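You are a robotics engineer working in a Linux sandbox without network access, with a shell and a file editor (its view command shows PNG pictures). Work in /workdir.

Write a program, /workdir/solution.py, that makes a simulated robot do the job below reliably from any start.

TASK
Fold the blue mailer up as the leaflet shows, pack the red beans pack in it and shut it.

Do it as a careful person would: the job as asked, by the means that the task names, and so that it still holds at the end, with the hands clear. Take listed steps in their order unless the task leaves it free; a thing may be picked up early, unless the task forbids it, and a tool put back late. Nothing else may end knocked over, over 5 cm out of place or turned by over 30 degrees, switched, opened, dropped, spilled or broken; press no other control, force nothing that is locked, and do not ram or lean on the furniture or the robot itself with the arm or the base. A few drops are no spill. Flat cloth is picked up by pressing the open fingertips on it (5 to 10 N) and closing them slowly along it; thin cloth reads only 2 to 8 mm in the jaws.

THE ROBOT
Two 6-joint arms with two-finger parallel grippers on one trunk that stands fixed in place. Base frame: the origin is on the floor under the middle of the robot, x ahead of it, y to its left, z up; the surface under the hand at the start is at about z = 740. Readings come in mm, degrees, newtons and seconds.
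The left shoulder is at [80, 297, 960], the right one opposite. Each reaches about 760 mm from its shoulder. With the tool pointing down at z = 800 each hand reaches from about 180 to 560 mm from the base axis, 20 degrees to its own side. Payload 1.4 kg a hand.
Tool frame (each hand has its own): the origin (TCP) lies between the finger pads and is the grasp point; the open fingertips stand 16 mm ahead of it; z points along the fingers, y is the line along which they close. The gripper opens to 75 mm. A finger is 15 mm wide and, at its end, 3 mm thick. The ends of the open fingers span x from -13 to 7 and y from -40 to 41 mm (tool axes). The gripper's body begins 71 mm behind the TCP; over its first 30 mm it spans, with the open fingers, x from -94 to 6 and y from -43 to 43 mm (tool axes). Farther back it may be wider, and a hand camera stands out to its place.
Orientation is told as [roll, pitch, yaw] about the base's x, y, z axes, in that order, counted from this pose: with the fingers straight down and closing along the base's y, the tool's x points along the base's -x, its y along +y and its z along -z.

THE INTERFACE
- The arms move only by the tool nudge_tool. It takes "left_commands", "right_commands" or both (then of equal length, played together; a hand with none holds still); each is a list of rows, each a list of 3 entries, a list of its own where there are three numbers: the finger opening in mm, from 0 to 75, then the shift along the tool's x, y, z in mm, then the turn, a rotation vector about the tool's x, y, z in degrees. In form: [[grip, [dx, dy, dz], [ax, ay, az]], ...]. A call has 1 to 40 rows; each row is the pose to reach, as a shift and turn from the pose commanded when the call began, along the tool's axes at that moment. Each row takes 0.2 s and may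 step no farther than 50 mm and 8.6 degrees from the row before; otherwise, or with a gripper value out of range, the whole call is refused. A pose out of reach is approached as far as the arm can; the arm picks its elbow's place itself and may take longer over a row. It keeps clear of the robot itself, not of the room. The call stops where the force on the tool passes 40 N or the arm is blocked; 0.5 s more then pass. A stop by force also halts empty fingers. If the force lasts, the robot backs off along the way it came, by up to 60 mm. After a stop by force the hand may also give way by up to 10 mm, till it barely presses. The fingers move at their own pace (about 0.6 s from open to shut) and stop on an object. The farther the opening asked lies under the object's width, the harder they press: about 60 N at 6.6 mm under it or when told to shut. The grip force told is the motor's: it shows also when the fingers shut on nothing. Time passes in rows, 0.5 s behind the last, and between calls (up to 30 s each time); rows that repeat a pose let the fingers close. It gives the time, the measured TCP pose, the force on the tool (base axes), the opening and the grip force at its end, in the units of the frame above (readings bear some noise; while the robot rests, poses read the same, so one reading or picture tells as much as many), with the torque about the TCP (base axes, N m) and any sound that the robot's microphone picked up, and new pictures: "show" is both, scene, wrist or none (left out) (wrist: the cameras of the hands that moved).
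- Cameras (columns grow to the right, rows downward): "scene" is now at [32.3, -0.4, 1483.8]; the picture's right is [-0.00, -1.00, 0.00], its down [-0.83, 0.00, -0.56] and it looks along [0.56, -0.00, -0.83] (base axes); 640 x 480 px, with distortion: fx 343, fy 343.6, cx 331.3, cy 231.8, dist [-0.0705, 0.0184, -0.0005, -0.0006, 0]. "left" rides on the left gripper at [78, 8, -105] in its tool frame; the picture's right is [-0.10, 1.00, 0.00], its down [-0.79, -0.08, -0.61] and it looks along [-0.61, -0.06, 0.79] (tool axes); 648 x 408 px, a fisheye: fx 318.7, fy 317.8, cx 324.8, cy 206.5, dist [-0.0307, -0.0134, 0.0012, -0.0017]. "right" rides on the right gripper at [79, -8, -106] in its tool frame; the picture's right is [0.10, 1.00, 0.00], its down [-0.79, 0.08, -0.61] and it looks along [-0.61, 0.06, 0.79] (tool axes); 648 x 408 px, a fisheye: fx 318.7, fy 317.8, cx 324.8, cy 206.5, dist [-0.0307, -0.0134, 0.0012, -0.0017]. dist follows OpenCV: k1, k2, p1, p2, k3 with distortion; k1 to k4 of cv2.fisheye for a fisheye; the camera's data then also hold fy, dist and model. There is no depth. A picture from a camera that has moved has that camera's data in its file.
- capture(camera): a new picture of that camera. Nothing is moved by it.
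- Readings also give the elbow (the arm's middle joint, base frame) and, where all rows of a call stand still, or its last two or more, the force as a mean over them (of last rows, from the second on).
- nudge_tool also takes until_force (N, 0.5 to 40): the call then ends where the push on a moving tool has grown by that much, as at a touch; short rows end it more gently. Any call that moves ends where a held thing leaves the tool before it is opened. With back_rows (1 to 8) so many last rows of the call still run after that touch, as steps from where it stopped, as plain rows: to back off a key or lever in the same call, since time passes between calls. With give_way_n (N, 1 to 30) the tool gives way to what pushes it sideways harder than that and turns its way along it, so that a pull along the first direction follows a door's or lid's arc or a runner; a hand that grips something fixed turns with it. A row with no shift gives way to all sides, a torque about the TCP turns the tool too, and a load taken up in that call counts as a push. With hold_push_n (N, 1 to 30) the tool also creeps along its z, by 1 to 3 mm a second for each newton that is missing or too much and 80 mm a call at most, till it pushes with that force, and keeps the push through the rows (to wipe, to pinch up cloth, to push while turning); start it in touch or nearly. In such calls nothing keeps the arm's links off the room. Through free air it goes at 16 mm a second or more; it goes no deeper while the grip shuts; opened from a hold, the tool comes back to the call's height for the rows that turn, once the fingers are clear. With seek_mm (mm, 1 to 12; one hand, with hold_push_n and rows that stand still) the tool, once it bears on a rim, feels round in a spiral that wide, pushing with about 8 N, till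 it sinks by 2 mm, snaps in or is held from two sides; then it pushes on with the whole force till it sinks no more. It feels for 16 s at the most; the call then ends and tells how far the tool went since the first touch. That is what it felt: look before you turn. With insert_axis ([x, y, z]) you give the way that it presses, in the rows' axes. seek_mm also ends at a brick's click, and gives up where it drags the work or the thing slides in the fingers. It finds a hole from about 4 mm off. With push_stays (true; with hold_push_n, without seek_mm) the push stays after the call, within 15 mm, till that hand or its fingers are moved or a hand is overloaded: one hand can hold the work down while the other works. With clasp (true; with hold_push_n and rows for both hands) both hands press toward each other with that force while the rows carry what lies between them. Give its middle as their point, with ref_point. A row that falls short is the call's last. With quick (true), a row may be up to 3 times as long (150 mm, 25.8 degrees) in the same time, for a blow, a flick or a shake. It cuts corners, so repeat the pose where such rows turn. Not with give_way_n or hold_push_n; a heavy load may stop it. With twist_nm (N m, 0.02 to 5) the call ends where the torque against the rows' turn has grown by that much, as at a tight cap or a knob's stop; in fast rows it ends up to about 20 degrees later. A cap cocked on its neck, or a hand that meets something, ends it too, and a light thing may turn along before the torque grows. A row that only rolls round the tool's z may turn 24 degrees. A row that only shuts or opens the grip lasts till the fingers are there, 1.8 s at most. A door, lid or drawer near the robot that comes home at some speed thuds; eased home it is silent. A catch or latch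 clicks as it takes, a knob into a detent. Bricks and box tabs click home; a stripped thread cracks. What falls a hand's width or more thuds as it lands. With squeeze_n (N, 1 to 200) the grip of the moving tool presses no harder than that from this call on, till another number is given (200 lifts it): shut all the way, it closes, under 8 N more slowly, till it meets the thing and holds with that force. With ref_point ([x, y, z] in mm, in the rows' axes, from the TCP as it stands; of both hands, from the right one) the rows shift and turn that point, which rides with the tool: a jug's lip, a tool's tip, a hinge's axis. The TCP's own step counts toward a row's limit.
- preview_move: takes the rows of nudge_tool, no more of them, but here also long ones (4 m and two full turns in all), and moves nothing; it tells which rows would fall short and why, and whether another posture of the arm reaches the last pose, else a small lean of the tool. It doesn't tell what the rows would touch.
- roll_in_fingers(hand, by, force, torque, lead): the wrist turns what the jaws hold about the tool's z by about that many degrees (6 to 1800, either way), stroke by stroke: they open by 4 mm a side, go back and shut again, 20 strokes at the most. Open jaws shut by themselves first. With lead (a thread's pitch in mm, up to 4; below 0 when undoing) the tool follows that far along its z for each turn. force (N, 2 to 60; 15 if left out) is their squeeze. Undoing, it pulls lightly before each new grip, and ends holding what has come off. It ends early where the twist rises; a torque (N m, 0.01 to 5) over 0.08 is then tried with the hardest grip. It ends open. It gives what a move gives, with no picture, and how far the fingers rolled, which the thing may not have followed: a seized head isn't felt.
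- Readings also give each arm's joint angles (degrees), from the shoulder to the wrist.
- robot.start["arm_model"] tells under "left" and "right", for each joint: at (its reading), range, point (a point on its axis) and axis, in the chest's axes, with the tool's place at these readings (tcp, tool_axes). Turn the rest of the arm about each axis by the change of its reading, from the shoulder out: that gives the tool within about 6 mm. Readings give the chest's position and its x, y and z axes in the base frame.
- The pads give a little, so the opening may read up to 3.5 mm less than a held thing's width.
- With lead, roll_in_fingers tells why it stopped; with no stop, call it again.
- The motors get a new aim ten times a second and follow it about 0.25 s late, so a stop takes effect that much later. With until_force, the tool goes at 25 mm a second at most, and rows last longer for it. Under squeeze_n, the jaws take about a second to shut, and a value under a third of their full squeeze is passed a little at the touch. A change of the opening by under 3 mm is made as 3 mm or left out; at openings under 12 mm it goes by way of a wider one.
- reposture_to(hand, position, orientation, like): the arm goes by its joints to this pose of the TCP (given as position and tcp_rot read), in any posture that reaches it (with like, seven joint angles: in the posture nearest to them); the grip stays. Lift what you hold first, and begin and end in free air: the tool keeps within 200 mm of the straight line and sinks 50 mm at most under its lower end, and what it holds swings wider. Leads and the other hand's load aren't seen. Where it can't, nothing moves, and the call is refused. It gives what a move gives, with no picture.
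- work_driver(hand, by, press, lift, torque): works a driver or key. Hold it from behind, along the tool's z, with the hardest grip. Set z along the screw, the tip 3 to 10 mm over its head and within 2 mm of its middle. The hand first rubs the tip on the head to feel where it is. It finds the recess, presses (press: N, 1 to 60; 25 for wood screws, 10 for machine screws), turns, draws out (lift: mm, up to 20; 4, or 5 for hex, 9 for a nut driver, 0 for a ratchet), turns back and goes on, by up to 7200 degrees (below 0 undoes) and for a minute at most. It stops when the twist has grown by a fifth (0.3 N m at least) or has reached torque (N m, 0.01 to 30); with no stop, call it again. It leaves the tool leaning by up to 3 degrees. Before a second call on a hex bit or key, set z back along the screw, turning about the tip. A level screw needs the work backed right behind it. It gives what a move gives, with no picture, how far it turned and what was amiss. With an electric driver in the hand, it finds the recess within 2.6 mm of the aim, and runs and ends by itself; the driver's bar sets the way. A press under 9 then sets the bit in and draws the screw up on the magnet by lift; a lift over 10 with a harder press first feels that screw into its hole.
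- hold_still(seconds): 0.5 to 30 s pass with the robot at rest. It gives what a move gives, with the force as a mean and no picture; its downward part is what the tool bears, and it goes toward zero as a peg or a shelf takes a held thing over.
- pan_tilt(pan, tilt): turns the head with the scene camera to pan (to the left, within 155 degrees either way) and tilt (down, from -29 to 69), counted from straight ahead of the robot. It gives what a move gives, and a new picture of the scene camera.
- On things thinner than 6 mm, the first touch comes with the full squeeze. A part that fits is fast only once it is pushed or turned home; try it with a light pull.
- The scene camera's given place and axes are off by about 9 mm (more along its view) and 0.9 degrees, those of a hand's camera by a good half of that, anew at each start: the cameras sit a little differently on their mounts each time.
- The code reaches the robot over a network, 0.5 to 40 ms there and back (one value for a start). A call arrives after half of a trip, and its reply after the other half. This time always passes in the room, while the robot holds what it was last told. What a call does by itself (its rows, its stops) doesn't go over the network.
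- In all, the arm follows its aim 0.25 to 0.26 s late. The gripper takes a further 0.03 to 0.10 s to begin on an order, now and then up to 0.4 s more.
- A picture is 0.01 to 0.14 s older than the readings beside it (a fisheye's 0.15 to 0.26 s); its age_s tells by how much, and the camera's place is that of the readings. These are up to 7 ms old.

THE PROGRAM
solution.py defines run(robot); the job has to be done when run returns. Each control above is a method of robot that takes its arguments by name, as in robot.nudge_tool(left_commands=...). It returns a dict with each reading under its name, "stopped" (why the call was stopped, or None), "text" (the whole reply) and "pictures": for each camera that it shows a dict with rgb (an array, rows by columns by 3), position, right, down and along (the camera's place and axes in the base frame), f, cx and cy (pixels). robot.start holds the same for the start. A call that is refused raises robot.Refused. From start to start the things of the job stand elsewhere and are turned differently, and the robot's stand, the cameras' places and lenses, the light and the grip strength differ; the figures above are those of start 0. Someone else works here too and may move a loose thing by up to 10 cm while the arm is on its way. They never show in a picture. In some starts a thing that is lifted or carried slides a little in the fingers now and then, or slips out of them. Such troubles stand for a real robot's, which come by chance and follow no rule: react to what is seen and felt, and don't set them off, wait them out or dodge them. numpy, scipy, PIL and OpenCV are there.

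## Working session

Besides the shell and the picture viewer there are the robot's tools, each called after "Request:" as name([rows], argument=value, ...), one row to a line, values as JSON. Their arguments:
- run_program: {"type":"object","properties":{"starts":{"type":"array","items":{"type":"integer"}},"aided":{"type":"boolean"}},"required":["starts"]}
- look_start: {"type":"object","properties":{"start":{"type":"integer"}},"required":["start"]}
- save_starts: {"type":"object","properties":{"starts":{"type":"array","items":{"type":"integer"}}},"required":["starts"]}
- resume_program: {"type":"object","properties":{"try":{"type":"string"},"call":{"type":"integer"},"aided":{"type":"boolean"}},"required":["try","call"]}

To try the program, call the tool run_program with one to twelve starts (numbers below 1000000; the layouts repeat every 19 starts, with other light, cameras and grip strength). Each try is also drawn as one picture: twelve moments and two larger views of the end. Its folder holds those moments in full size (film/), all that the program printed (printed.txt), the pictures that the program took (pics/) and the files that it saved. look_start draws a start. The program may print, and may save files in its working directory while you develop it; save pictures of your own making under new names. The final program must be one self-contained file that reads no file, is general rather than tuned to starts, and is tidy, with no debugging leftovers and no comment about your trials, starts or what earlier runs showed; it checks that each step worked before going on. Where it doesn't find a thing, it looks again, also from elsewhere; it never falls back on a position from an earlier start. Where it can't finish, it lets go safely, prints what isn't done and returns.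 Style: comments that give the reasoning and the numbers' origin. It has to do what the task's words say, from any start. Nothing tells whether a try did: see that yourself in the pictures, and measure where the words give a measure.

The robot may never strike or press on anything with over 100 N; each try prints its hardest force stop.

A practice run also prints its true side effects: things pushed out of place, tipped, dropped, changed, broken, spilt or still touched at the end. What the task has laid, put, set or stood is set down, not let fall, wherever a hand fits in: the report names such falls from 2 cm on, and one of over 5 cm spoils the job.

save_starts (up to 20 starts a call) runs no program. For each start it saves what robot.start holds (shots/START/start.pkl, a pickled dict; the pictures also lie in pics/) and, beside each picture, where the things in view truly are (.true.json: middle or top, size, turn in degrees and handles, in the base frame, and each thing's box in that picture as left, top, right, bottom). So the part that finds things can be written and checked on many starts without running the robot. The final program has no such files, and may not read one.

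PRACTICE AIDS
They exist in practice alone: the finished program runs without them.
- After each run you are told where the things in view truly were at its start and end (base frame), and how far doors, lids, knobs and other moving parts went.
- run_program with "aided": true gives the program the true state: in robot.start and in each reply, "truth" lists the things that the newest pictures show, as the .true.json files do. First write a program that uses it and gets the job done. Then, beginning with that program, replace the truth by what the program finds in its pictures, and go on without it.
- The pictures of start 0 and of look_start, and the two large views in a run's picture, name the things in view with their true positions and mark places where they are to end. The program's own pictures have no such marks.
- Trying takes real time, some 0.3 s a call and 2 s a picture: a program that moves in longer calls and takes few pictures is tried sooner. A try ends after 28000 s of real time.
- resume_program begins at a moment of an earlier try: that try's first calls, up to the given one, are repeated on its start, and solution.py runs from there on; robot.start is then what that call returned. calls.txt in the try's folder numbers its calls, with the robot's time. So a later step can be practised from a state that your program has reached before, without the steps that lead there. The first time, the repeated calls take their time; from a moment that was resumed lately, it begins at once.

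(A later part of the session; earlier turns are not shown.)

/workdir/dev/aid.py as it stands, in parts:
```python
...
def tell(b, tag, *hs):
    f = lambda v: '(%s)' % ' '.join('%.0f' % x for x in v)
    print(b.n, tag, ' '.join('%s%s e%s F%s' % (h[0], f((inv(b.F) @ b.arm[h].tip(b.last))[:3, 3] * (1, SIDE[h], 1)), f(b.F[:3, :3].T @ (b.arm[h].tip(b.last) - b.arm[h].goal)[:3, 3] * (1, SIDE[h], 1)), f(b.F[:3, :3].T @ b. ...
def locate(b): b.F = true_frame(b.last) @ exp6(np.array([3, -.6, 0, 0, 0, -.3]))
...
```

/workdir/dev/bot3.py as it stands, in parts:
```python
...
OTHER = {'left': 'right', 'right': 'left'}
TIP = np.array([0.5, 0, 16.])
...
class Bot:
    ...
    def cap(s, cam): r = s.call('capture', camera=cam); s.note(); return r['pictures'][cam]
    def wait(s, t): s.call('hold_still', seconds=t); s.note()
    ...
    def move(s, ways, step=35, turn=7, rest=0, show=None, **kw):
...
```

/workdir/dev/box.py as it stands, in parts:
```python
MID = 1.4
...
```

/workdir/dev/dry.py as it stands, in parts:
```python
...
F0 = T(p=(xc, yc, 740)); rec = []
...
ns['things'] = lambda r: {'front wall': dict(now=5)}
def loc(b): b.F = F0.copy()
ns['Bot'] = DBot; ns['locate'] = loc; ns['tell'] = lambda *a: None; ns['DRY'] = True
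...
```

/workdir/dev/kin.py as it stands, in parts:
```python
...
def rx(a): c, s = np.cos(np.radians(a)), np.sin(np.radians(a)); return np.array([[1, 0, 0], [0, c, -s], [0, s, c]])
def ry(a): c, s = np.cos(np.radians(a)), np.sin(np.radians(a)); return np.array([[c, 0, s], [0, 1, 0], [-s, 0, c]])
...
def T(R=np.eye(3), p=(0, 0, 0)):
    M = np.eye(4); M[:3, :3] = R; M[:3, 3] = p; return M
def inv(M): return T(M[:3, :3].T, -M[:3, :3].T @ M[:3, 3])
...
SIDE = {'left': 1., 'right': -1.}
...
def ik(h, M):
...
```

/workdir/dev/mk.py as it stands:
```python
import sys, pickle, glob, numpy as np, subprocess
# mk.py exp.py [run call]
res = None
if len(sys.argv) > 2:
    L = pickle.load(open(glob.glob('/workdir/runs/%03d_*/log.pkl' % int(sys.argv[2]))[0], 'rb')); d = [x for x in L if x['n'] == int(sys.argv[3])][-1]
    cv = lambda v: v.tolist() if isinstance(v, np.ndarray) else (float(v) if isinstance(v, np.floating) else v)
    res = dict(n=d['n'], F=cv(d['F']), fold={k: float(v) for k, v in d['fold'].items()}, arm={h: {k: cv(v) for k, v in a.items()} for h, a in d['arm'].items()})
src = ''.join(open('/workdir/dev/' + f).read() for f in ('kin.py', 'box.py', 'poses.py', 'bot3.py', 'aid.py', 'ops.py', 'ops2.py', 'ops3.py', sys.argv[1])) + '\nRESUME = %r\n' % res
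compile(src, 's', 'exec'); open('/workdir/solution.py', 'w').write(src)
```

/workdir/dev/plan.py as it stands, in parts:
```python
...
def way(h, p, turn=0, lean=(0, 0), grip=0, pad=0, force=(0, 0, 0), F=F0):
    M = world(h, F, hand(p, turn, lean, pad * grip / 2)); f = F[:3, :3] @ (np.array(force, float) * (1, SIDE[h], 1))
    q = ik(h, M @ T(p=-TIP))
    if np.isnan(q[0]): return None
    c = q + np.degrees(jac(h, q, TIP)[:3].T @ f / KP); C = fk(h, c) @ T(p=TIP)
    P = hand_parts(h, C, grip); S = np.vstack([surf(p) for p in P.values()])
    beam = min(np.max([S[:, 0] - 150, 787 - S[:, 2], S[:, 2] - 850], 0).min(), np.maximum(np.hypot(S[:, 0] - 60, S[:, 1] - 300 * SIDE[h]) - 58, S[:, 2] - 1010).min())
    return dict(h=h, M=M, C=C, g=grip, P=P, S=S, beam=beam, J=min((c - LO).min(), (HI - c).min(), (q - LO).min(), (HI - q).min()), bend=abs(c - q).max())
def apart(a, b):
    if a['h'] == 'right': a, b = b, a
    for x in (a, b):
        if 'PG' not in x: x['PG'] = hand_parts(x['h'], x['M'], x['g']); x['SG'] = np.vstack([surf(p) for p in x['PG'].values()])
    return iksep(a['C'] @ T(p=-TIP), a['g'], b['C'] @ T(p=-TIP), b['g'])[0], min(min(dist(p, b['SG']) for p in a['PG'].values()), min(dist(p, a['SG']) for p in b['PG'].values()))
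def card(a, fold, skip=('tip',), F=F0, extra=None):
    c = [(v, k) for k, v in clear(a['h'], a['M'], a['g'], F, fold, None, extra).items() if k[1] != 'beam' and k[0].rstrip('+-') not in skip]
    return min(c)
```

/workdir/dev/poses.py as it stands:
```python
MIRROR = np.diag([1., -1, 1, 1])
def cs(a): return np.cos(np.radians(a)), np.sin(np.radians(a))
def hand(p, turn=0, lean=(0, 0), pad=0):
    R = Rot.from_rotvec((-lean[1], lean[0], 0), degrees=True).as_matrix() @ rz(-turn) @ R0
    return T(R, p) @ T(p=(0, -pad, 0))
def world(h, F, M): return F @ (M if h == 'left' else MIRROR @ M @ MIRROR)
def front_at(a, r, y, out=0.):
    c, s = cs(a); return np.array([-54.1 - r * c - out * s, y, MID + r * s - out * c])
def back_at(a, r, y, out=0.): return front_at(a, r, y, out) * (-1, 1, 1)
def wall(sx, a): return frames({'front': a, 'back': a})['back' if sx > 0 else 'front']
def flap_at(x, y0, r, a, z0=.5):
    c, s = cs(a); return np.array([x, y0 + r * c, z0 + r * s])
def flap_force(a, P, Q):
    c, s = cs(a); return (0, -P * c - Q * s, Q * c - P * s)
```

Request:
resume_program(try="052_start18", call=100, aided=true)

```text
start 18: the program ran to its end; ended at 241 s after 10 calls; force stops 0; side effects: kit box lid is still touched; kit box left side is still touched; kit box left inner is still touched; picture: runs/053_start18/film.png
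truly, at the start (base frame, mm): blue mailer middle [321.0, 96.0, 741.0], turned -74.0 degrees; red beans pack middle [412.0, -306.0, 758.0], turned -111.0 degrees; blue mailer inside top [325.0, 97.0, 743.0], turned -74.0 degrees; carrying knob middle [332.0, -491.0, 755.0], turned -90.0 degrees; blue mailer left outer wall middle [287.0, 221.0, 741.0], turned to -0.0 degrees (shut 90.0, open 0.0); toothpick cup middle [352.0, -571.0, 774.0], turned -90.0 degrees; blue mailer front wall middle [239.0, 73.0, 741.0], turned to 0.0 degrees (shut 90.0, open 0.0); blue mailer left front ear middle [209.0, 188.0, 741.0], turned to -0.0 degrees (shut 90.0, open 0.0); blue mailer back wall middle [404.0, 119.0, 741.0], turned to -0.0 degrees (shut 90.0, open 0.0); blue mailer left back ear middle [371.0, 233.0, 741.0], turned to 0.0 degrees (shut 90.0, open 0.0); blue mailer left wall top middle [277.0, 255.0, 741.0], turned to 0.0 degrees (shut 90.0, open 0.0); cayenne shaker middle [422.0, -501.0, 774.0], turned -90.0 degrees; blue mailer left inner wall middle [268.0, 288.0, 741.0], turned to 0.0 degrees (shut 90.0, open 0.0); blue mailer right outer wall middle [356.0, -29.0, 741.0], turned to -0.0 degrees (shut 90.0, open 0.0); blue mailer lid middle [485.0, 141.0, 741.0], turned to -0.0 degrees (shut 90.0, open 0.0); blue mailer left lid wing middle [455.0, 247.0, 741.0], turned to 0.0 degrees (shut 90.0, open 0.0)
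truly, at the end (base frame, mm): blue mailer middle [352.0, 89.0, 748.0], turned -109.0 degrees; red beans pack middle [412.0, -306.0, 758.0], turned -111.0 degrees; blue mailer inside top [355.0, 88.0, 750.0], turned -109.0 degrees; blue mailer left inner wall middle [378.0, 164.0, 792.0], turned to 106.0 degrees (shut 90.0, open 0.0); blue mailer left outer wall middle [384.0, 181.0, 784.0], turned to 88.6 degrees (shut 90.0, open 0.0); blue mailer right lid wing middle [381.0, -43.0, 857.0], turned to 1.3 degrees (shut 90.0, open 0.0); blue mailer left back ear middle [415.0, 166.0, 785.0], turned to 89.2 degrees (shut 90.0, open 0.0); blue mailer left front ear middle [351.0, 189.0, 785.0], turned to 89.3 degrees (shut 90.0, open 0.0); blue mailer left wall top middle [383.0, 178.0, 818.0], turned to 47.9 degrees (shut 90.0, open 0.0); blue mailer lid middle [417.0, 61.0, 862.0], turned to 1.1 degrees (shut 90.0, open 0.0); blue mailer right back ear middle [368.0, -43.0, 772.0], turned to -0.9 degrees (shut 90.0, open 0.0); blue mailer back wall middle [407.0, 69.0, 779.0], turned to 81.7 degrees (shut 90.0, open 0.0); blue mailer front wall middle [298.0, 107.0, 780.0], turned to 84.3 degrees (shut 90.0, open 0.0); blue mailer left lid wing middle [453.0, 166.0, 867.0], turned to 1.2 degrees (shut 90.0, open 0.0); blue mailer tuck flap middle [427.0, 54.0, 941.0], turned to -1.2 degrees (shut 90.0, open 0.0); blue mailer right outer wall middle [309.0, -33.0, 743.0], turned to 1.6 degrees (shut 90.0, open 0.0)
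truly, parts that move: blue mailer left outer wall turns from 90 (shut) to 0 (open) degrees: -0 at the start, -0 to 90.4 on the way, 88.6 at the end; blue mailer front wall turns from 90 (shut) to 0 (open) degrees: 0 at the start, 0 to 84.3 on the way, 84.3 at the end; blue mailer left front ear turns from 90 (shut) to 0 (open) degrees: -0 at the start, -0 to 90 on the way, 89.3 at the end; blue mailer back wall turns from 90 (shut) to 0 (open) degrees: -0 at the start, -0 to 81.7 on the way, 81.7 at the end; blue mailer left back ear turns from 90 (shut) to 0 (open) degrees: 0 at the start, 0 to 90 on the way, 89.2 at the end; blue mailer left wall top turns from 90 (shut) to 0 (open) degrees: 0 at the start, 0 to 63.5 on the way, 47.9 at the end; blue mailer left inner wall turns from 90 (shut) to 0 (open) degrees: 0 at the start, 0 to 124.5 on the way, 106 at the end; blue mailer right outer wall turns from 90 (shut) to 0 (open) degrees: -0 at the start, -0 to 1.6 on the way, 1.6 at the end
101 push stopped in row 1 (left hand): the held thing left the tool; 
103 pushed r(56 71 99) e(-3 1 -3) F(4 -0 -0) l(9 96 12) e(-9 1 -4) F(-3 0 3) | M(348 79 742)-18 t0 bw=80 fw=84 lbe=90 lfe=90 liw=120 llw=1 low=90 lwt=58 l=2 rlw=1 tf=-1 
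104 press stopped in row 4 (left hand): the held thing left the tool; 
105 press 12 l(10 97 11) e(-8 2 -0) F(-10 -1 27) | M(348 79 742)-19 t0 liw=119 lwt=60 
12.0 1.7
106 press 18 l(7 97 7) e(-11 2 -3) F(-8 -0 29) | 
12.0 1.5
107 press 24 l(6 97 6) e(-12 3 -4) F(-9 -1 34) | lwt=61 
11.8 1.1
108 press 29 l(6 98 6) e(-12 3 -4) F(-8 1 36) | liw=117 lwt=63 
11.8 1.3
109 close l(6 98 6) e(-12 3 -4) F(-7 1 36) | bw=81 
11.0 7.4
110 free l(15 95 26) e(-3 0 -4) F(0 -1 -4) | M(352 89 748)-19 t3 liw=106 low=89 lwt=48 l=1 row=2 
real 50
```

```bash
cd /workdir/dev && cat /workdir/runs/038_start18/printed.txt; cat /workdir/runs/039_start18/printed.txt; cat /workdir/runs/041_start18/printed.txt /workdir/runs/042_start18/printed.txt; cat e8.py e11.py e12.py e5.py e7.py
```

```text
11 curled l(0 182 48) e(0 -3 1) F(-3 6 4) | M(336 61 742)1 t0 liw=40 lwt=17 
12 free l(-4 215 33) e(-2 0 -1) F(-2 -0 2) | liw=16 lwt=4 
13 upright l(3 157 41) e(3 3 1) F(4 3 1) | liw=67 low=7 lwt=17 
grip 2.1 59.1
14 pinched l(3 168 42) e(3 4 2) F(-1 1 -0) | lwt=15 
15 tilted l(35 168 66) e(3 4 2) F(-5 1 -0) r(65 31 -1) e(-7 6 -6) F(-1 0 26) | M(341 61 765)1 t26 bw=26 liw=62 low=14 lwt=14 row=4 
18 open l(13 166 99) e(-0 2 -0) F(-2 1 -1) | M(336 61 748)1 t7 bw=7 liw=34 low=1 lwt=4 row=2 
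20 raised l(2 32 135) e(-10 -1 -4) F(-7 2 0) | M(360 62 787)1 t56 bw=56 fw=12 low=3 rbe=-1 row=5 
grip 2.3 58.8
21 pinched l(-16 33 121) e(-10 0 -9) F(1 -3 0) | M(359 62 787)1 t55 bw=55 fw=13 
23 down l(-30 32 105) e(8 -1 2) F(2 -1 3) | M(356 62 779)2 t43 bw=42 fw=30 low=1 rbe=0 row=1 
24 down l(-51 32 35) e(3 -1 -1) F(0 -1 4) | M(340 61 742)2 t1 bw=24 fw=89 
25 over l(-35 33 28) e(2 -0 -3) F(-4 2 6) | M(340 61 741)1 t0 fw=120 
26 over l(-30 33 25) e(3 0 -3) F(-4 1 7) | fw=130 
27 over l(-27 33 22) e(2 0 -2) F(-5 2 6) | fw=137 lfe=-1 rfe=-1 row=0 
28 over l(-24 33 23) e(3 -0 2) F(-6 2 8) | M(341 60 743)1 t2 fw=141 lfe=-7 rfe=-7 
30 held l(-24 33 20) e(3 -0 -2) F(-4 -0 6) | M(341 61 741)1 t0 bw=20 fw=143 lfe=-14 rfe=-14 
33 free l(-57 34 91) e(1 1 -0) F(-0 0 -2) | M(338 64 760)2 t20 fw=78 lfe=-1 rfe=-1 
real 132
30 held l(-24 33 20) e(3 -0 -1) F(-4 2 7) | M(341 60 741)1 t0 bw=21 fw=143 lfe=-13 liw=35 lwt=4 rfe=-13 
31 back l(-56 35 33) e(1 2 -2) F(3 -1 7) | M(338 64 741)2 t0 fw=86 lfe=-1 rfe=-1 
32 under r(232 57 42) e(0 2 2) F(-0 1 1) | 
33 lift r(186 56 141) e(1 1 1) F(6 -0 -2) l(-56 35 33) e(0 2 -2) F(2 0 6) | M(336 64 753)3 t12 bw=35 fw=98 low=2 l=2 row=2 
34 lift r(34 56 189) e(11 1 4) F(9 -0 1) l(-58 35 33) e(-1 2 -2) F(1 -1 6) | M(327 63 771)2 t32 bw=59 fw=119 l=6 rlw=3 
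37 side l(13 155 -0) e(-2 3 -5) F(1 0 25) | M(324 65 754)-1 t5 bw=36 fw=84 lwt=5 l=2 rlw=1 
38 over r(44 57 186) e(-2 2 -6) F(4 0 -1) l(13 155 -1) e(-2 3 -6) F(1 1 25) | M(324 64 746)-1 t3 bw=86 lbe=-1 l=8 
39 over r(-28 58 116) e(-5 3 -2) F(1 -0 2) l(13 155 -1) e(-2 3 -6) F(1 -1 23) | M(324 64 742)-1 t0 bw=118 low=0 
40 over r(-34 56 72) e(-6 1 -2) F(2 1 3) l(13 155 -1) e(-2 3 -6) F(-1 -0 25) | bw=135 l=7 row=0 
41 over r(-35 55 66) e(2 -0 2) F(3 0 5) l(13 155 -1) e(-2 3 -6) F(-0 -1 24) | bw=137 lbe=-3 l=9 rbe=-2 
43 held r(-36 55 65) e(1 -0 1) F(2 0 3) | bw=138 lbe=-5 l=8 rbe=-5 
44 free r(108 171 187) e(-2 1 -3) F(-4 -0 -2) | bw=80 lbe=-1 l=1 rbe=-1 
45 free r(-41 221 161) e(-1 1 1) F(3 -1 0) | 
real 136
54 before l(-59 131 15) e(-4 1 0) F(-0 0 2) | M(324 64 741)-1 t0 bw=68 fw=84 lbe=94 lfe=-2 liw=35 lwt=5 rfe=-1 rlw=1 
55 fearL l(-25 128 13) e(-3 0 -2) F(-6 1 1) r(-11 72 -2) e(-11 10 -7) F(-3 3 29) | fw=90 lfe=32 
56 fearL l(-27 118 10) e(-14 17 -9) F(-2 8 2) r(-11 72 -2) e(-11 10 -7) F(-1 1 30) | fw=93 lfe=48 
57 opened l(-46 104 23) e(-1 2 0) F(2 1 -2) | fw=85 lfe=21 
58 straddle l(-50 60 22) e(0 1 -1) F(-3 3 2) | 
10.6
59 squeezed l(-55 59 24) e(-0 1 0) F(0 0 -2) | 
60 free l(-43 113 23) e(2 1 0) F(0 -1 -1) | 
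61 end l(-40 220 160) e(0 -0 0) F(0 -0 -2) r(-11 72 -2) e(-11 10 -7) F(-1 2 28) | 
real 33
54 before l(-74 134 13) e(-2 2 -1) F(0 1 2) | M(324 64 741)-1 t0 bw=68 fw=84 lbe=94 lfe=-2 liw=35 lwt=5 rfe=-1 rlw=1 
55 fearL l(-48 134 17) e(1 -3 1) F(-2 -1 -0) | fw=88 lfe=14 
56 fearL l(-45 131 23) e(-13 1 -6) F(-4 -0 0) | fw=91 lfe=22 
57 fearL l(-26 107 34) e(-7 4 -4) F(-3 2 -1) | lfe=80 
58 fearL l(-28 76 21) e(-1 0 0) F(-2 1 2) | fw=88 lfe=137 
59 fearL l(-40 69 13) e(-1 1 -1) F(2 1 2) | fw=82 lfe=156 
61 held l(-40 69 13) e(-2 1 -1) F(1 1 2) | 
62 free l(-20 109 36) e(-1 -0 -0) F(3 -1 -2) | fw=79 lfe=87 llw=1 
63 end l(-40 221 160) e(0 1 0) F(2 -1 -2) r(-11 72 -2) e(-11 10 -7) F(-1 2 29) | 
real 34
def work(b):
    w, h = 'left', 'right'; b.tag = 'f0'; b.fold = dict(front=65); locate(b)
    ear = lambda e, a, f=0: b.at(w, app(wall(-1, a), flap_at(-54 - 25, 94.8, 40, e, 3)), 90, (8, 28), 0, 0, (-f, 0, 0))
    b.move({w: lift_off(b, w, 40) + [b.at(w, (-30, 140, 90), 90, (8, 28))]}); b.move({w: [ear(40, 65)]})
    for e, a, f in ((10, 63, 1), (0, 61, 1), (-10, 60, 2), (-20, 58, 2), (-30, 56, 2)):
        b.move({w: [ear(e, a, f)]}, rest=3, show='wrist'); tell(b, 'ear', w); print(things(b.last)['left front ear']['now'])
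    b.move({w: [ear(40, 65)]}, show='wrist'); tell(b, 'free', w)
def front_pusher(b, w, a, k=1., y=55):
    c, s = cs(a); H = lerp(a, (12, 18, 35, 50, 70, 90, 160), (3, 7, 7, 5, 4, 4, 1.5)); V = lerp(a, (12, 22, 45, 90, 160), (0, 2.5, 0, 0, -4))
    p = front_at(a, 62.6, y, 1.4) - 12 * np.array([-.14, 0, .99]) if a < 82 else front_at(a, 50.6, y, 1.4)
    return b.at(w, p, 90, (-7, lerp(a, (30, 90), (0, 18))), 26, -1, (k * H, 0, k * V))
def work(b):
    w, h = 'left', 'right'; b.tag = 'f0'; b.fold = dict(front=60); locate(b)
    ear = lambda e, a, f=0: b.at(w, app(wall(-1, a), flap_at(-54 - 35, 94.8, 36, e, 3)), 90, (0, 10), 0, 0, (-f, 0, 0))
    b.move({w: lift_off(b, w, 40) + [b.at(w, (-40, 130, 90), 90, (0, 10))]}); b.move({w: [ear(40, 60), ear(16, 60), ear(0, 57, 1), ear(-22, 54, 2)]}, rest=8, show='wrist'); tell(b, 'ear', w)
    b.move({w: [ear(10, 60), b.at(w, (-50, 130, 90), 90, (0, 10)), b.at(w, (-100, 55, 85), 90, (-7, 10), 26, -1), b.at(w, (-98, 55, 45), 90, (-7, 10), 26, -1)]}, show='wrist'); tell(b, 'free', w)
    for A in ((62, 70, 80, 90, 100), (110, 120), (130,), (140,), (150,), (160,)):
        b.move({w: [front_pusher(b, w, a, lerp(a, (60, 90), (.1, 1))) for a in A]}, show='wrist'); tell(b, 'over', w, h)
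    b.wait(2); b.cap(w); tell(b, 'held', w)
    b.move({w: [front_pusher(b, w, a, k) for a, k in ((145, .9), (130, .7), (115, .4), (100, .1), (85, 0))] + [b.at(w, (-72, 55, 50), 90, (-7, 18), 40, -1)]}, show='both'); tell(b, 'free', w)
def work(b):
    tilt_floor(b); front_up(b)
def work(b):
    b.tag = 'drag'
    b.move({h: home(b, h) for h in HANDS})
    for _ in range(3):
        slide(b, T(p=(338, 60, 740)), {h: ((20, 130), 45, (0, 10)) for h in HANDS}); locate(b)
        d = gap(b.F, T(p=(338, 60, 740))); print(d)
        if d[0] < 6 and d[1] < 2: break
    b.move({h: home(b, h) for h in HANDS})
    raise_front(b); b.cap('scene'); locate(b)
    raise_back(b); locate(b)
    overfold(b)
def work(b):
    raise_front(b); b.cap('scene'); locate(b)
    if 'DRY' not in globals() and SEEN.get('front wall', 0) < 15: return
    raise_back(b)
    overfold(b)
```

```bash
cd /workdir/dev
cat > ops4.py <<'EOF'
def lerp(a, xs, ys): return float(np.interp(a, xs, ys))
def tilted(a): return inv(wall(1, a))
def raised(W, dz): return T(p=(0, 0, dz)) @ W[0], W[1], W[2]
def own(b, w, force): return b.F[:3, :3] @ (np.array(force, float) * (1, SIDE[w], 1))
def note(b, w, **a): b.fold.update({k if k in ('front', 'back', 'lid', 'tuck') else k + w[0].upper(): v for k, v in a.items()})
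def lift_off(b, h, dz=70, grip=None):
    a = b.arm[h]; g = a.grip if grip is None else grip
    return [(a.goal, a.grip, np.zeros(3)), (T(p=(0, 0, dz)) @ a.goal, g, np.zeros(3))]
def press(b, h, p, turn, lean, grip, newton, pad=0, above=40):
    p = np.array(p, float)
    return [b.at(h, p + (0, 0, above), turn, lean, grip, pad), b.at(h, p + (0, 0, 6), turn, lean, grip, pad), b.at(h, p, turn, lean, grip, pad, (0, 0, -2)), b.at(h, p, turn, lean, grip, pad, (0, 0, -newton))]
def home(b, h): return [b.at(h, (-40, 220, 160), 45, (-15, 15), b.arm[h].grip)]
def slide(b, F1, spots, newton=6.):
    b.tag = 'slide'; F0 = b.F
    b.move({h: press(b, h, (*p, 3), turn, lean, 0, newton, above=50) for h, (p, turn, lean) in spots.items()}); tell(b, 'pressed', *spots)
    ways = {}
    for h in spots:
        A = b.arm[h].goal; B = T(p=(F1 @ inv(F0) @ A)[:3, 3] - A[:3, 3]) @ A; d = (B - A)[:3, 3]; d = d / max(np.linalg.norm(d), 8)
        f = newton * (.55 * d - (0, 0, 1))
        ways[h] = [(A, 0, f), (B, 0, f), (B, 0, f)]
    b.F = F1; b.move(ways, step=12, show='scene'); tell(b, 'slid', *spots)
    b.move({h: [(w[-1][0], 0, w[-1][2] * k) for k in (.75, .5, .25, 0)] + [(T(p=(0, 0, z)) @ w[-1][0], 0, np.zeros(3)) for z in (4, 60)] for h, w in ways.items()}, show='scene'); tell(b, 'lifted', *spots)
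def curl(b, w, x=0, y0=164, r=64.5, P=6, Q=2.5, top=52):
    g = 40; b.tag = 'curl'
    at = lambda p, f=(0, 0, 0), a=0: b.at(w, p, lerp(a, (15, 40), (8, 0)), (lerp(a, (15, 40), (7, 4)), 8 - .4 * a), g, 1, f)
    e = y0 + r
    b.move({w: [at((x, e + 8, 90)), at((x, e + 8, 30))]})
    b.move({w: [at((x, e + 7, 8)), at((x, e + 6, .5), (0, 0, -1)), at((x, e, .5), (0, -1, -3)), at((x, e, .5), (0, -P, -5)), at((x, e, .5), (0, -P, -1))]
            + [at(flap_at(x, y0, r, a), flap_force(a, P, Q * min(a / 15, 1)), a) for a in [2, 5, 10, 15, 20] + list(range(28, top + 1, 8))]}, step=8, show='wrist'); tell(b, 'curled', w)
    rest = .5 * top - 3
    b.move({w: [at(flap_at(x, y0, r, top - 12), flap_force(top - 12, .6 * P, 0), top - 12), at(flap_at(x, y0, r + 4, rest + 7), a=20), at(flap_at(x, y0, r + 12, rest))]}, show='wrist'); tell(b, 'free', w); note(b, w, inner=16, top=4)
def tilt_floor(b, w='left'):
    h = OTHER[w]; b.tag = 'tilt0'; y0 = 164; r = 64.5; g = 40; x = 0; lx = -18
    b.move({w: [b.at(w, (x, 236, 90), 8, (6, 8), g, 1)], h: press(b, h, (72, 25, 5), 70, (10, 35), 0, 25, above=60)})
    curl(b, w)
    b.tag = 'upright'; note(b, w, inner=70, top=17)
    def push(a):
        lo = lerp(a, (50, 90), (15, 0)); c, s = cs(lo)
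        return b.at(w, flap_at(x, y0 + 1.4 * a / 90, r, a, 1.4) - lerp(a, (25, 90), (15, 26)) * np.array([0, s, c]), 0, (lerp(a, (25, 90), (4, lx)), lo), lerp(a, (60, 90), (g, 24)), 1, flap_force(a, lerp(a, (25, 50, 90), (1.5, 2.5, 0)), lerp(a, (25, 50), (0, 1.5))))
    b.move({w: [b.at(w, (x, 233, 7), 0, (4, 15), g, 1)] + [push(a) for a in (20, 27, 34, 42, 50, 58, 66, 74, 82, 90)]}, show='wrist'); tell(b, 'upright', w)
    b.tag = 'tilt'
    lift = lambda a, k=1, g=0: b.at(w, (x, y0, 40), 0, (lx, 0), g, 0, k * min(a / 15, 1) * np.array([1, 0, 2]), tilted(a))
    b.move({w: [lift(0)]}, rest=4, squeeze_n=35); tell(b, 'pinched', w)
    b.move({w: [lift(a) for a in (5, 10, 15, 22, 29, 35)]}, rest=3, show='wrist'); tell(b, 'tilted', w, h)
    b.move({w: [lift(25, .5), lift(17, 0)]}); b.move({w: [lift(17, 0, 50)]}, rest=2)
    b.move({w: [raised(lift(17, 0, 50), 45)]}, show='wrist'); tell(b, 'open', w); note(b, w, inner=35, top=4)
def held(b, w, a, f, g=0, down=0, r=34, y=33): return b.at(w, (0, 0, 0), 90, (0, 38), g, on=tilted(a) @ wall(-1, f) @ T(ry(-90), (-54.1 - r, y, MID)))[0], g, np.array([0, 0, -down])
def front_up(b, w='left'):
    h = OTHER[w]; b.tag = 'raise'; g = 40; y = 33; R = 170.8
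    def edge(a, P=0, Q=0, back=0):
        c, s = cs(a); lx = lerp(a, (10, 65), (-7, -25)); depth = lerp(a, (15, 65), (15, 28))
        p = np.array([54.1 - (R + back) * c, y, .5 + R * s]) - depth * np.array([cs(lx)[1], 0, cs(lx)[0]])
        return b.at(w, (0, 0, 0), 90, (0, lerp(a, (0, 55), (5, 38))), g, -1, on=T(ry(lx), p))[0], g, b.F[:3, :3] @ (P * c + Q * s, 0, Q * c - P * s)
    b.move({w: [b.at(w, (-70, 150, 135), 45, (-5, 10), g, -1), raised(edge(10, back=10), 85), edge(10, back=10)]})
    b.move({w: [edge(a, lerp(a, (12, 22, 40, 65), (0, 3.5, 2, 0)), lerp(a, (15, 30), (0, 2))) for a in (10, 16, 22, 30, 37, 44, 51, 58, 65)]}, show='wrist'); tell(b, 'raised', w)
    b.tag = 'pinch'
    b.move({w: [held(b, w, 65, 0)]}, rest=4, squeeze_n=45); tell(b, 'pinched', w)
    b.move({h: lift_off(b, h) + home(b, h)}); b.tag = 'fold'; note(b, w, front=90, back=22)
    b.move({w: [held(b, w, a, f, 0, min(f / 10, 3)) for a, f in ((58, 10), (50, 22), (40, 35), (30, 50), (20, 65), (10, 80), (0, 90))]}, show='wrist'); tell(b, 'down', w)
    b.move({w: [held(b, w, 0, f, 0, 6) for f in (100, 110, 120, 130, 137, 144)]}, show='wrist'); tell(b, 'over', w)
def front_set(b, w='left'):
    b.tag = 'fset'; b.move({w: [held(b, w, 0, 149, 0, 7)]}); b.wait(13); b.cap(w); tell(b, 'held', w)
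    b.move({w: [held(b, w, 0, f, 0, 6) for f in (135, 120, 105, 90)] + [held(b, w, 0, 87, 0, 7)]}, show='wrist'); tell(b, 'back', w); note(b, w, front=87, back=22)
def back_pusher(b, w, a, k=1.):
    r = lerp(a, (95, 125, 150), (190, 130, 88)); c, s = cs(a); f = k * lerp(a, (22, 35, 100, 130, 160), (0, 1.2, 1.2, 2, 4))
    return b.at(w, back_at(a, r, 55, lerp(a, (40, 90, 130), (20, 10, 3))), 0, (lerp(a, (60, 120), (-25, 0)), lerp(a, (80, 130), (62, 45))), force=(-f * s, 0, f * c))
def back_up(b, w='right'):
    h = OTHER[w]; b.tag = 'under'; p = np.array([232, 55, 40])
    b.move({w: [b.at(w, p + (-20, 130, 70), 0, (-25, 50)), b.at(w, p + (0, 60, 0), 0, (-25, 62)), b.at(w, p, 0, (-25, 62)), back_pusher(b, w, 24)]}, show='scene'); tell(b, 'under', w); b.tag = 'swap'
    b.move({h: [held(b, h, 0, 87, 0, 0), held(b, h, 0, 87, 36)]}, rest=2)
    b.move({h: [held(b, h, 0, 87, 36, r=90), b.at(h, (-30, 130, 100), 45, (0, 30), 10)]}, show='scene'); locate(b)
    b.move({h: press(b, h, (15, 152, 5), 0, (0, 30), 0, 25, above=70)}, show='scene'); tell(b, 'side', h); b.tag = 'over'; note(b, w, back=0)
    for A in (range(25, 66, 10), range(75, 116, 10), (125, 135, 145), (152,), (158,)):
        b.move({w: [back_pusher(b, w, a) for a in A]}, show='scene'); tell(b, 'over', w, h)
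    b.wait(13); b.cap('scene'); tell(b, 'held', w)
    b.move({w: [back_pusher(b, w, a, lerp(a, (90, 158), (0, 1))) for a in range(145, 69, -12)] + [b.at(w, (110, 170, 190), 0, (-20, 55))]}, show='scene'); tell(b, 'free', w); note(b, w, back=87); b.tag = 'away'
    b.move({w: home(b, w), h: lift_off(b, h) + home(b, h)}, show='scene'); tell(b, 'free', w)
def shift(b, F1, w='left'):
    b.tag = 'shift'; f = 87; grab = lambda g, r=34, down=0: held(b, w, 0, f, g, down, r, 20)
    b.move({w: [grab(36, 100), grab(36)]}); b.move({w: [grab(0)]}, rest=4, squeeze_n=35); tell(b, 'pinched', w)
    b.F = F1; b.move({w: [grab(0, down=1)]}, step=20, rest=1); b.move({w: [grab(36)]}, rest=2)
    b.move({w: [grab(36, 100)]}, show='scene'); tell(b, 'shifted', w)
def round_ear(sx, e, r, out, z):
    c, s = cs(e); n = np.array([sx * c, s, 0])
    return np.array([sx * 54.1, 94.8, z]) + r * np.array([-sx * s, c, 0]) + out * n, -n
def back_ear(b, w, e, k=1.):
    E = (-20, 20, 55, 75, 95, 125, 160); f = lambda *v: lerp(e, E, v)
    p, n = round_ear(1, e, f(36, 36, 38, 42, 38, 34, 34), f(7, 7, 7, 7, 6, 5, 3), f(18, 20, 26, 30, 32, 24, 14))
    return b.at(w, p, f(-15, -15, -5, 45, 90, 90, 90), (f(-2, -10, -24, -31, -24, -21, -23), f(45, 45, 41, 36, 36, 34, 30)), force=k * f(0, 2.6, 1.4, 1, .9, .8, .8) * n)
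def front_ear(b, w, e, k=1.):
    E = (-20, 0, 15, 30, 45, 60, 90, 120, 140, 162); f = lambda *v: lerp(e, E, v)
    p, n = round_ear(-1, e, f(41, 41, 42, 42, 41, 39, 35, 33, 32, 30), f(4, 4, 6, 9, 9, 9, 8, 10, 9, 7), f(14, 14, 16, 23, 29, 34, 38, 28, 21, 14))
    return b.at(w, p, 90, (f(-18, -18, -18, -15, -12, -8, -3, 0, 3, 5), f(16, 16, 22, 31, 37, 40, 40, 36, 36, 36)), force=k * f(0, 0, 2.2, 1.5, 1, 1, .8, .8, .8, .8) * n)
def floor_hold(b, h, kind):
    p, turn, lean = {'wide': ((0, 62, 5), 90, (-3, 31)), 'narrow': ((-17, 30, 5), 0, (-20, 22)), 'side': ((0, 30, 5), 90, (-3, 31))}[kind]
    return press(b, h, p, turn, lean, 0, 25, above=85)
def ears(b, w, kind):
    h = OTHER[w]; b.tag = 'hold ' + w
    b.move({h: floor_hold(b, h, kind), w: [b.at(w, (20, 190, 110), 10, (-5, 35)), b.at(w, (78, 180, 70), -15, (-2, 45)), b.at(w, (78, 150, 35), -15, (-2, 45)), back_ear(b, w, -20)]}, show='both'); tell(b, 'held', h, w)
    for A in ((-5, 10, 25, 40), (55, 65, 75, 85, 95), (110, 125, 140, 160)):
        note(b, w, bear=A[-1]); b.tag = 'bear%d %s' % (A[-1], w)
        b.move({w: [back_ear(b, w, e) for e in A]}, show='wrist'); tell(b, 'bear', w)
    b.wait(3); b.tag = 'out ' + w
    low = lambda W: (T(p=(0, 0, min(0, 756 - W[0][2, 3]))) @ W[0], W[1], W[2])
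    b.move({w: [low(back_ear(b, w, e, k)) for e, k in ((140, .6), (125, .3), (110, 0), (95, 0))] + [b.at(w, (18, 130, 25), 90, (-18, 36))]}, show='wrist'); tell(b, 'free', w); note(b, w, bear=92)
    b.tag = 'to front ' + w
    b.move({w: [b.at(w, (-15, 150, 70), 90, (-10, 28)), raised(front_ear(b, w, -20), 54), front_ear(b, w, -20)]})
    for A in ((0, 8, 15, 22, 30, 45), (60, 75, 90), (105, 120, 140, 152, 162)):
        note(b, w, fear=A[-1]); b.tag = 'fear%d %s' % (A[-1], w)
        b.move({w: [front_ear(b, w, e) for e in A]}, show='wrist'); tell(b, 'fear', w)
    b.wait(4); b.tag = 'out2 ' + w
    b.move({w: [low(front_ear(b, w, e, k)) for e, k in ((140, .6), (120, .3), (100, 0), (80, 0))]}, show='wrist'); tell(b, 'free', w); note(b, w, fear=92)
    b.tag = 'away ' + w
    b.move({w: [b.at(w, (-20, 140, 90), 90, (-5, 30))] + home(b, w), h: lift_off(b, h, 85) + home(b, h)}, show='scene'); tell(b, 'end', w)
def lid_pusher(b, w, a, k=1., y=78, r=115):
    c, s = cs(a); return b.at(w, back_at(a, r, y, 7), 0, (2, 45), force=(-k * s, 0, k * c))
def wall_pusher(b, w, a, k=1., y=70):
    c, s = cs(a); return b.at(w, front_at(a, 50, y, 7), 90, (-8, 15), force=(k * s, 0, k * c))
def nudge_back(b, w, to=92):
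    b.tag = 'nudge back'
    b.move({w: [b.at(w, (60, 215, 130), 0, (0, 40)), b.at(w, (125, 170, 110), 0, (2, 45)), lid_pusher(b, w, 62, 0)] + [lid_pusher(b, w, a, k) for a, k in ((72, 0), (82, .6), (to, 1.2))]}, rest=2, show='wrist'); tell(b, 'pushed', w)
    b.move({w: [lid_pusher(b, w, a, k) for a, k in ((85, .5), (75, 0), (62, 0))] + [b.at(w, (120, 175, 110), 0, (2, 45)), b.at(w, (20, 200, 120), 20, (0, 35))]}, show='wrist'); tell(b, 'free', w)
def nudge_front(b, w, to=93):
    b.tag = 'nudge front'
    b.move({w: [b.at(w, (-70, 120, 100), 90, (-8, 15))] + [wall_pusher(b, w, a, k) for a, k in ((62, 0), (78, 0), (85, 1), (to, 2))]}, rest=2, show='wrist'); tell(b, 'pushed', w)
    b.move({w: [wall_pusher(b, w, a, k) for a, k in ((85, .5), (75, 0), (62, 0))] + [b.at(w, (-70, 120, 100), 90, (-8, 15))]}, show='wrist'); tell(b, 'free', w)
def span(b, w, I, O, force=(0, 0, 0), x=-16, lx=-19, g=None):
    """jaws with the inner pad's tip at I and the outer one at O, both (y, z)"""
    I, O = np.array(I, float), np.array(O, float); d = O - I; m = (I + O) / 2; t = np.degrees(np.arctan2(-d[1], d[0]))
    M = b.at(w, (0, 0, 0), 0, (lx, 0), on=T(rx(-t), (x, *m)))[0]
    return M, np.linalg.norm(d) if g is None else g, own(b, w, force)
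def roller(b, w, i, k=1., x=-8):
    t = 30; u = np.array([0, cs(t - 18)[1], cs(t - 18)[0]]); z0 = 1.4 + i / 60; c, s = cs(i)
    p = flap_at(x, 167, 61.5, i, z0) - 15 * u + (0, 3, 0) if i < 78 else flap_at(x, 167, lerp(i, (80, 130), (47, 44)), i, z0) + 3.5 * np.array([0, s, -c])
    return b.at(w, p, 0, (lerp(i, (25, 90), (-5, -14)), t), force=k * np.array(flap_force(i, lerp(i, (18, 27, 45, 80), (0, 2.5, 1.5, 0)), lerp(i, (20, 45, 165, 178), (0, 1.5, 1.5, 6)))))
def pre_roll(b, w, i0=36):
    b.tag = 'to roll ' + w; first = roller(b, w, i0 - 2, 0); off = T(p=own(b, w, (0, 12, 0)))
    b.move({w: [(T(p=(0, 0, 60 if i0 > 30 else 20)) @ off @ first[0], 0, first[2]), (off @ first[0], 0, first[2])]}); b.tag = 'roll ' + w; note(b, w, inner=150, top=26)
    b.move({w: [roller(b, w, i) for i in (20, 27, 36, 46, 56, 66, 76, 90, 105, 120, 135, 150, 165, 178) if i >= i0]}, rest=12, show='wrist'); tell(b, 'roll', w); b.tag = 'unroll ' + w; note(b, w, inner=90, top=12)
    b.move({w: [roller(b, w, i, k) for i, k in ((165, .8), (145, .5), (125, .2), (105, 0), (90, 0))] + [b.at(w, (-10, 195, 80), 0, (-5, 20))]}, show='wrist'); tell(b, 'free', w)
def nose(b, w, a, k=1., x=-30, back=0):
    return b.at(w, flap_at(x, 98.2, 70.5 + back, a, .5), -8, (lerp(a, (5, 30), (-9, -17)), lerp(a, (5, 35), (16, 26))), lerp(a, (2, 28), (40, 66)), 1, k * np.array(flap_force(a, 6, lerp(a, (0, 18, 35), (0, 3.3, 2)))))
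def under(b, w, a, k=1., x=-16, back=0):
    t = lerp(a, (45, 88), (45, 25)); u = np.array([0, cs(t)[1], cs(t)[0]])
    if a < 45: p = flap_at(x, 98.2, 70.5 + back, a, .5) - 12 * u
    else: p = flap_at(x, 98.2, lerp(a, (45, 88), (58, 53)), a, 1.4) + 1.4 * np.array([0, cs(a)[1], -cs(a)[0]])
    g = lerp(a, (10, 25), (70, 73)); M = b.at(w, (0, 0, 0), 0, (-19, 0), g, 1, on=T(rx(-t), p))[0]
    return M, g, own(b, w, k * np.array(flap_force(a, lerp(a, (10, 20, 45), (0, .7, 0)), lerp(a, (10, 20, 90), (0, 1.3, 1.3)))))
def root_up(b, w):
    b.tag = 'nose ' + w; at = lambda y, z, f=(0, 0, 0): b.at(w, (-30, y, z + .9), -8, (-9, 16), 40, 1, f)
    b.move({w: [at(200, 80), at(188, 45), at(180, 20)]})
    b.move({w: [at(178, 7), at(176, .5, (0, 0, -1)), at(169, .5, (0, -1, -3)), at(169, .5, (0, -6, -4)), at(169, .5, (0, -6, -1))] + [nose(b, w, a) for a in (2, 5, 10, 15, 20, 27, 34)]}, step=9, rest=2, show='wrist'); tell(b, 'lifted', w); b.tag = 'back ' + w; note(b, w, outer=12)
    b.move({w: [nose(b, w, 25, .5), nose(b, w, 16, 0, back=3), nose(b, w, 12, 0, back=12), under(b, w, 11, 0, back=12)]}); b.tag = 'root ' + w; note(b, w, outer=88)
    b.move({w: [under(b, w, a) for a in (11, 18, 26, 35, 45, 55, 66, 77, 88)]}, show='wrist'); tell(b, 'root', w)
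def tuck_in(b, w):
    b.tag = 'tuck in ' + w; note(b, w, outer=90, inner=122, top=30)
    b.move({w: [span(b, w, (54, 80), (100, 55), (0, -1, 0))]}, rest=2)
    b.move({w: [span(b, w, (56, 62), (100, 46), (0, -.5, -.5)), span(b, w, (60, 50), (100, 39), (0, 0, -1)), span(b, w, (66, 38), (100, 32), (0, 0, -1)), span(b, w, (72, 29), (100, 27), (0, -.5, 0))]}, step=7, rest=1, show='wrist'); tell(b, 'in', w)
EOF
sed -i "s/'ops.py', 'ops2.py', 'ops3.py'/'ops4.py'/" mk.py
cat > e24.py <<'EOF'
def work(b):
    front_set(b); back_up(b); locate(b); shift(b, T(p=(385, 55, 740)))
    if 'DRY' not in globals(): locate(b)
    b.move({'left': home(b, 'left')})
    ears(b, 'left', 'wide'); locate(b); ears(b, 'right', 'narrow')
EOF
sed -i 's/^def loc(b): b.F = F0.copy()/def loc(b):\n    if not ns["RESUME"] and b.n == 0: b.F = F0.copy()/' dry.py
python3 mk.py e24.py 38 28 && python3 dry.py
```

```text
real 0
sim time 133
fset l n14 J0: 
under r n15 J36: tip/tuck -4@14, fing/tuck -4@14, fing/lid -1@13
swap l n28 J28: tip/front -1@0, fing/front -1@1, tip/outerL 1@21
over r n37 J37: 
away r n20 J41: 
away l n20 J41: tip/outerL 1@0
shift l n23 J29: fing/front -1@9, tip/front -1@9
hold left r n20 J50: j5/tuck -1@13
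hold left l n20 J32: 
bear40 left l n5 J43: tip/bearL -1@4, fing/bearL 3@4
bear95 left l n18 J30: base/wingL -7@4, tip/bearL -2@17, plate/wingL 1@3, fing/wingL 2@3
bear160 left l n4 J34: tip/bearL -0@3, plate/wingL 3@3, fing/bearL 4@3, base/other 20@3, plate/other 21@3, fing/other 23@3
out left l n5 J30: plate/fearL 2@3
to front left l n7 J21: 
fear45 left l n6 J23: tip/fearL 0@5, fing/front 4@0, fing/fearL 5@0
fear90 left l n3 J37: tip/fearL 0@2
fear162 left l n5 J46: fing/fearL 0@4, tip/fearL 0@4, base/front 3@4, base/fearL 4@4, fing/front 4@4
out2 left l n4 J42: 
away left l n21 J41: 
away left r n21 J47: j5/tuck -1@0
hold right l n20 J44: plate/fearL -4@13, base/lid 3@11, base/wingL 3@11, plate/wingL 5@12, cam/beam 12@19
hold right r n20 J43: 
bear40 right r n5 J46: tip/bearR -0@4, fing/bearR 3@4
bear95 right r n18 J38: base/wingR -7@4, tip/bearR -2@17, plate/wingR 1@3, fing/wingR 2@3
bear160 right r n4 J45: tip/bearR -0@3, plate/wingR 3@3, fing/bearR 4@3, base/other 21@3, plate/other 24@3
out right r n5 J41: plate/fearR 2@3
to front right r n7 J38: 
fear45 right r n6 J35: tip/fearR 0@5, fing/front 4@0, fing/fearR 5@0
fear90 right r n3 J42: tip/fearR 0@2
fear162 right r n5 J54: fing/fearR 0@4, tip/fearR 0@4, base/front 3@4, base/fearR 4@4, fing/front 4@4
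out2 right r n4 J47: 
away right r n21 J47: 
away right l n21 J43: plate/fearL -4@0, base/lid 3@0, base/wingL 3@0, cam/beam 19@0
```

```bash
cd /workdir/dev && cat > t.py <<'EOF'
from plan import *
from multiprocessing import Pool
import itertools
F=T(p=(385,55,740))
fold=dict(front=86,back=86,fearL=92,bearL=92,innerL=35,topL=4)
def re_(sx,e,r,out,z):
    c,s=cs(e); n=np.array([sx*c,s,0]); return np.array([sx*54.1,94.8,z])+r*np.array([-sx*s,c,0])+out*n
W=[way('right',re_(1,160,34,3,14),90,(-23,30),F=F),way('right',re_(-1,162,30,7,14),90,(5,36),F=F),way('right',re_(1,125,34,5,24),90,(-21,34),F=F)]
def sc(k):
    x,y,t,lx,ly=k
    a=way('left',(x,y,5),t,(lx,ly),0,0,(0,0,-25),F=F)
    if a is None or a['J']<8: return -99,'J'
    c=[(a['beam']-12,'beam')]
    v=card(a,fold,F=F); c.append((v[0],'%s/%s'%v[1]))
    if min(c)[0]<3: return min(c)
    for w in W:
        s,d=apart(a,w); c+=[(s-12,'ik'),(d-8,'other')]
    return min(c)
keys=list(itertools.product((-25,-10,5),(20,35,50,65),(0,30,60,90,120),(-15,-5),(5,15,25,35)))
with Pool() as P: R=P.map(sc,keys,8)
for i in sorted(range(len(R)),key=lambda i:-R[i][0])[:10]: print(keys[i],'%.0f %s'%R[i])
def held(f,F,ly=38,y=33): return world('left',F,wall(-1,f)@T(ry(-90),(-54.1-34,y,MID))@hand((0,0,0),90,(0,ly)))
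for xc in (325,340,375):
  for ly in (30,38,46,54):
    print(xc,ly,[ik('left',held(f,T(p=(xc,60,740)),ly)@T(p=-TIP)).round() for f in (144,150)])
EOF
time python3 t.py
```

```text
(-25, 50, 0, -15, 5) 6 base+/lid
(-10, 50, 90, -15, 15) 3 plate/front
(-10, 35, 90, -15, 15) 3 plate/front
(-10, 20, 90, -15, 15) 3 plate/front
(-10, 65, 90, -15, 15) 3 plate/front
(-25, 50, 60, -5, 5) 3 base-/front
(-25, 65, 60, -5, 5) 3 plate/lid
(-25, 35, 60, -5, 5) 3 base-/front
(-25, 20, 60, -5, 15) 3 base-/front
(-25, 20, 60, -5, 5) 3 base-/front
325 30 [array([ 22.,  65.,  75.,  83.,  44., -71.]), array([ 21.,  73.,  64.,  92.,  42., -74.])]
325 38 [array([ 19.,  63.,  81.,  77.,  38., -72.]), array([ 18.,  70.,  72.,  87.,  37., -75.])]
325 46 [array([ 16.,  61.,  88.,  71.,  32., -72.]), array([ 16.,  68.,  80.,  81.,  31., -75.])]
325 54 [array([ 14.,  59.,  94.,  65.,  26., -72.]), array([ 13.,  66.,  87.,  74.,  25., -74.])]
340 30 [array([ 21.,  68.,  68.,  87.,  44., -72.]), array([ 21.,  77.,  56.,  97.,  43., -75.])]
340 38 [array([ 18.,  66.,  75.,  81.,  38., -73.]), array([ 18.,  73.,  65.,  91.,  37., -75.])]
340 46 [array([ 16.,  63.,  82.,  75.,  32., -73.]), array([ 15.,  70.,  73.,  85.,  32., -76.])]
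340 54 [array([ 13.,  62.,  89.,  69.,  26., -73.]), array([ 13.,  68.,  81.,  79.,  26., -75.])]
375 30 [array([ 20.,  78.,  48.,  98.,  45., -74.]), array([ 19.,  93.,  23., 116.,  44., -76.])]
375 38 [array([ 17.,  74.,  58.,  91.,  39., -74.]), array([ 16.,  84.,  43., 104.,  38., -77.])]
375 46 [array([ 14.,  70.,  67.,  85.,  33., -75.]), array([ 14.,  79.,  55.,  96.,  32., -77.])]
375 54 [array([ 12.,  68.,  75.,  78.,  27., -75.]), array([ 12.,  75.,  65.,  89.,  26., -77.])]
real	0m2.723s
user	0m4.961s
sys	0m0.092s
```

```bash
cd /workdir/dev && python3 - <<'EOF'
src=open('t.py').read().split('def sc')[0]
exec(src)
for k in ((0,62,90,-3,31),(0,52,90,-3,31),(0,45,90,-3,31),(0,40,90,-3,36),(0,52,90,-6,24),(0,58,90,-6,18),(0,30,90,-3,42),(-25,50,0,-15,5),(-22,40,0,-17,8),(-3,70,90,-6,12)):
    x,y,t,lx,ly=k; a=way('left',(x,y,5),t,(lx,ly),0,0,(0,0,-25),F=F); v=card(a,fold,F=F)
    print(k,'beam %.0f card %.0f %s'%(a['beam'],v[0],v[1]),[tuple(int(u) for u in apart(a,w)) for w in W])
EOF
```

```text
(0, 62, 90, -3, 31) beam 128 card -6 ('base-', 'fearL') [(79, 19), (99, 36), (104, 40)]
(0, 52, 90, -3, 31) beam 127 card -0 ('j5', 'tuck') [(73, 10), (92, 28), (98, 32)]
(0, 45, 90, -3, 31) beam 127 card -3 ('j5', 'tuck') [(69, 5), (87, 23), (93, 26)]
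(0, 40, 90, -3, 36) beam 124 card 0 ('j5', 'tuck') [(76, 10), (94, 25), (100, 27)]
(0, 52, 90, -6, 24) beam 121 card 3 ('j5', 'tuck') [(56, -1), (70, 19), (77, 19)]
(0, 58, 90, -6, 18) beam 127 card 4 ('j5', 'tuck') [(40, -2), (55, 18), (62, 21)]
(0, 30, 90, -3, 42) beam 121 card 2 ('plate', 'fearL') [(81, 12), (97, 23), (105, 27)]
(-25, 50, 0, -15, 5) beam 35 card 6 ('base+', 'lid') [(35, 18), (46, 35), (54, 35)]
(-22, 40, 0, -17, 8) beam 28 card 6 ('base+', 'lid') [(38, 15), (47, 31), (57, 33)]
(-3, 70, 90, -6, 12) beam 130 card 4 ('base-', 'fearL') [(31, 0), (45, 19), (52, 22)]
```

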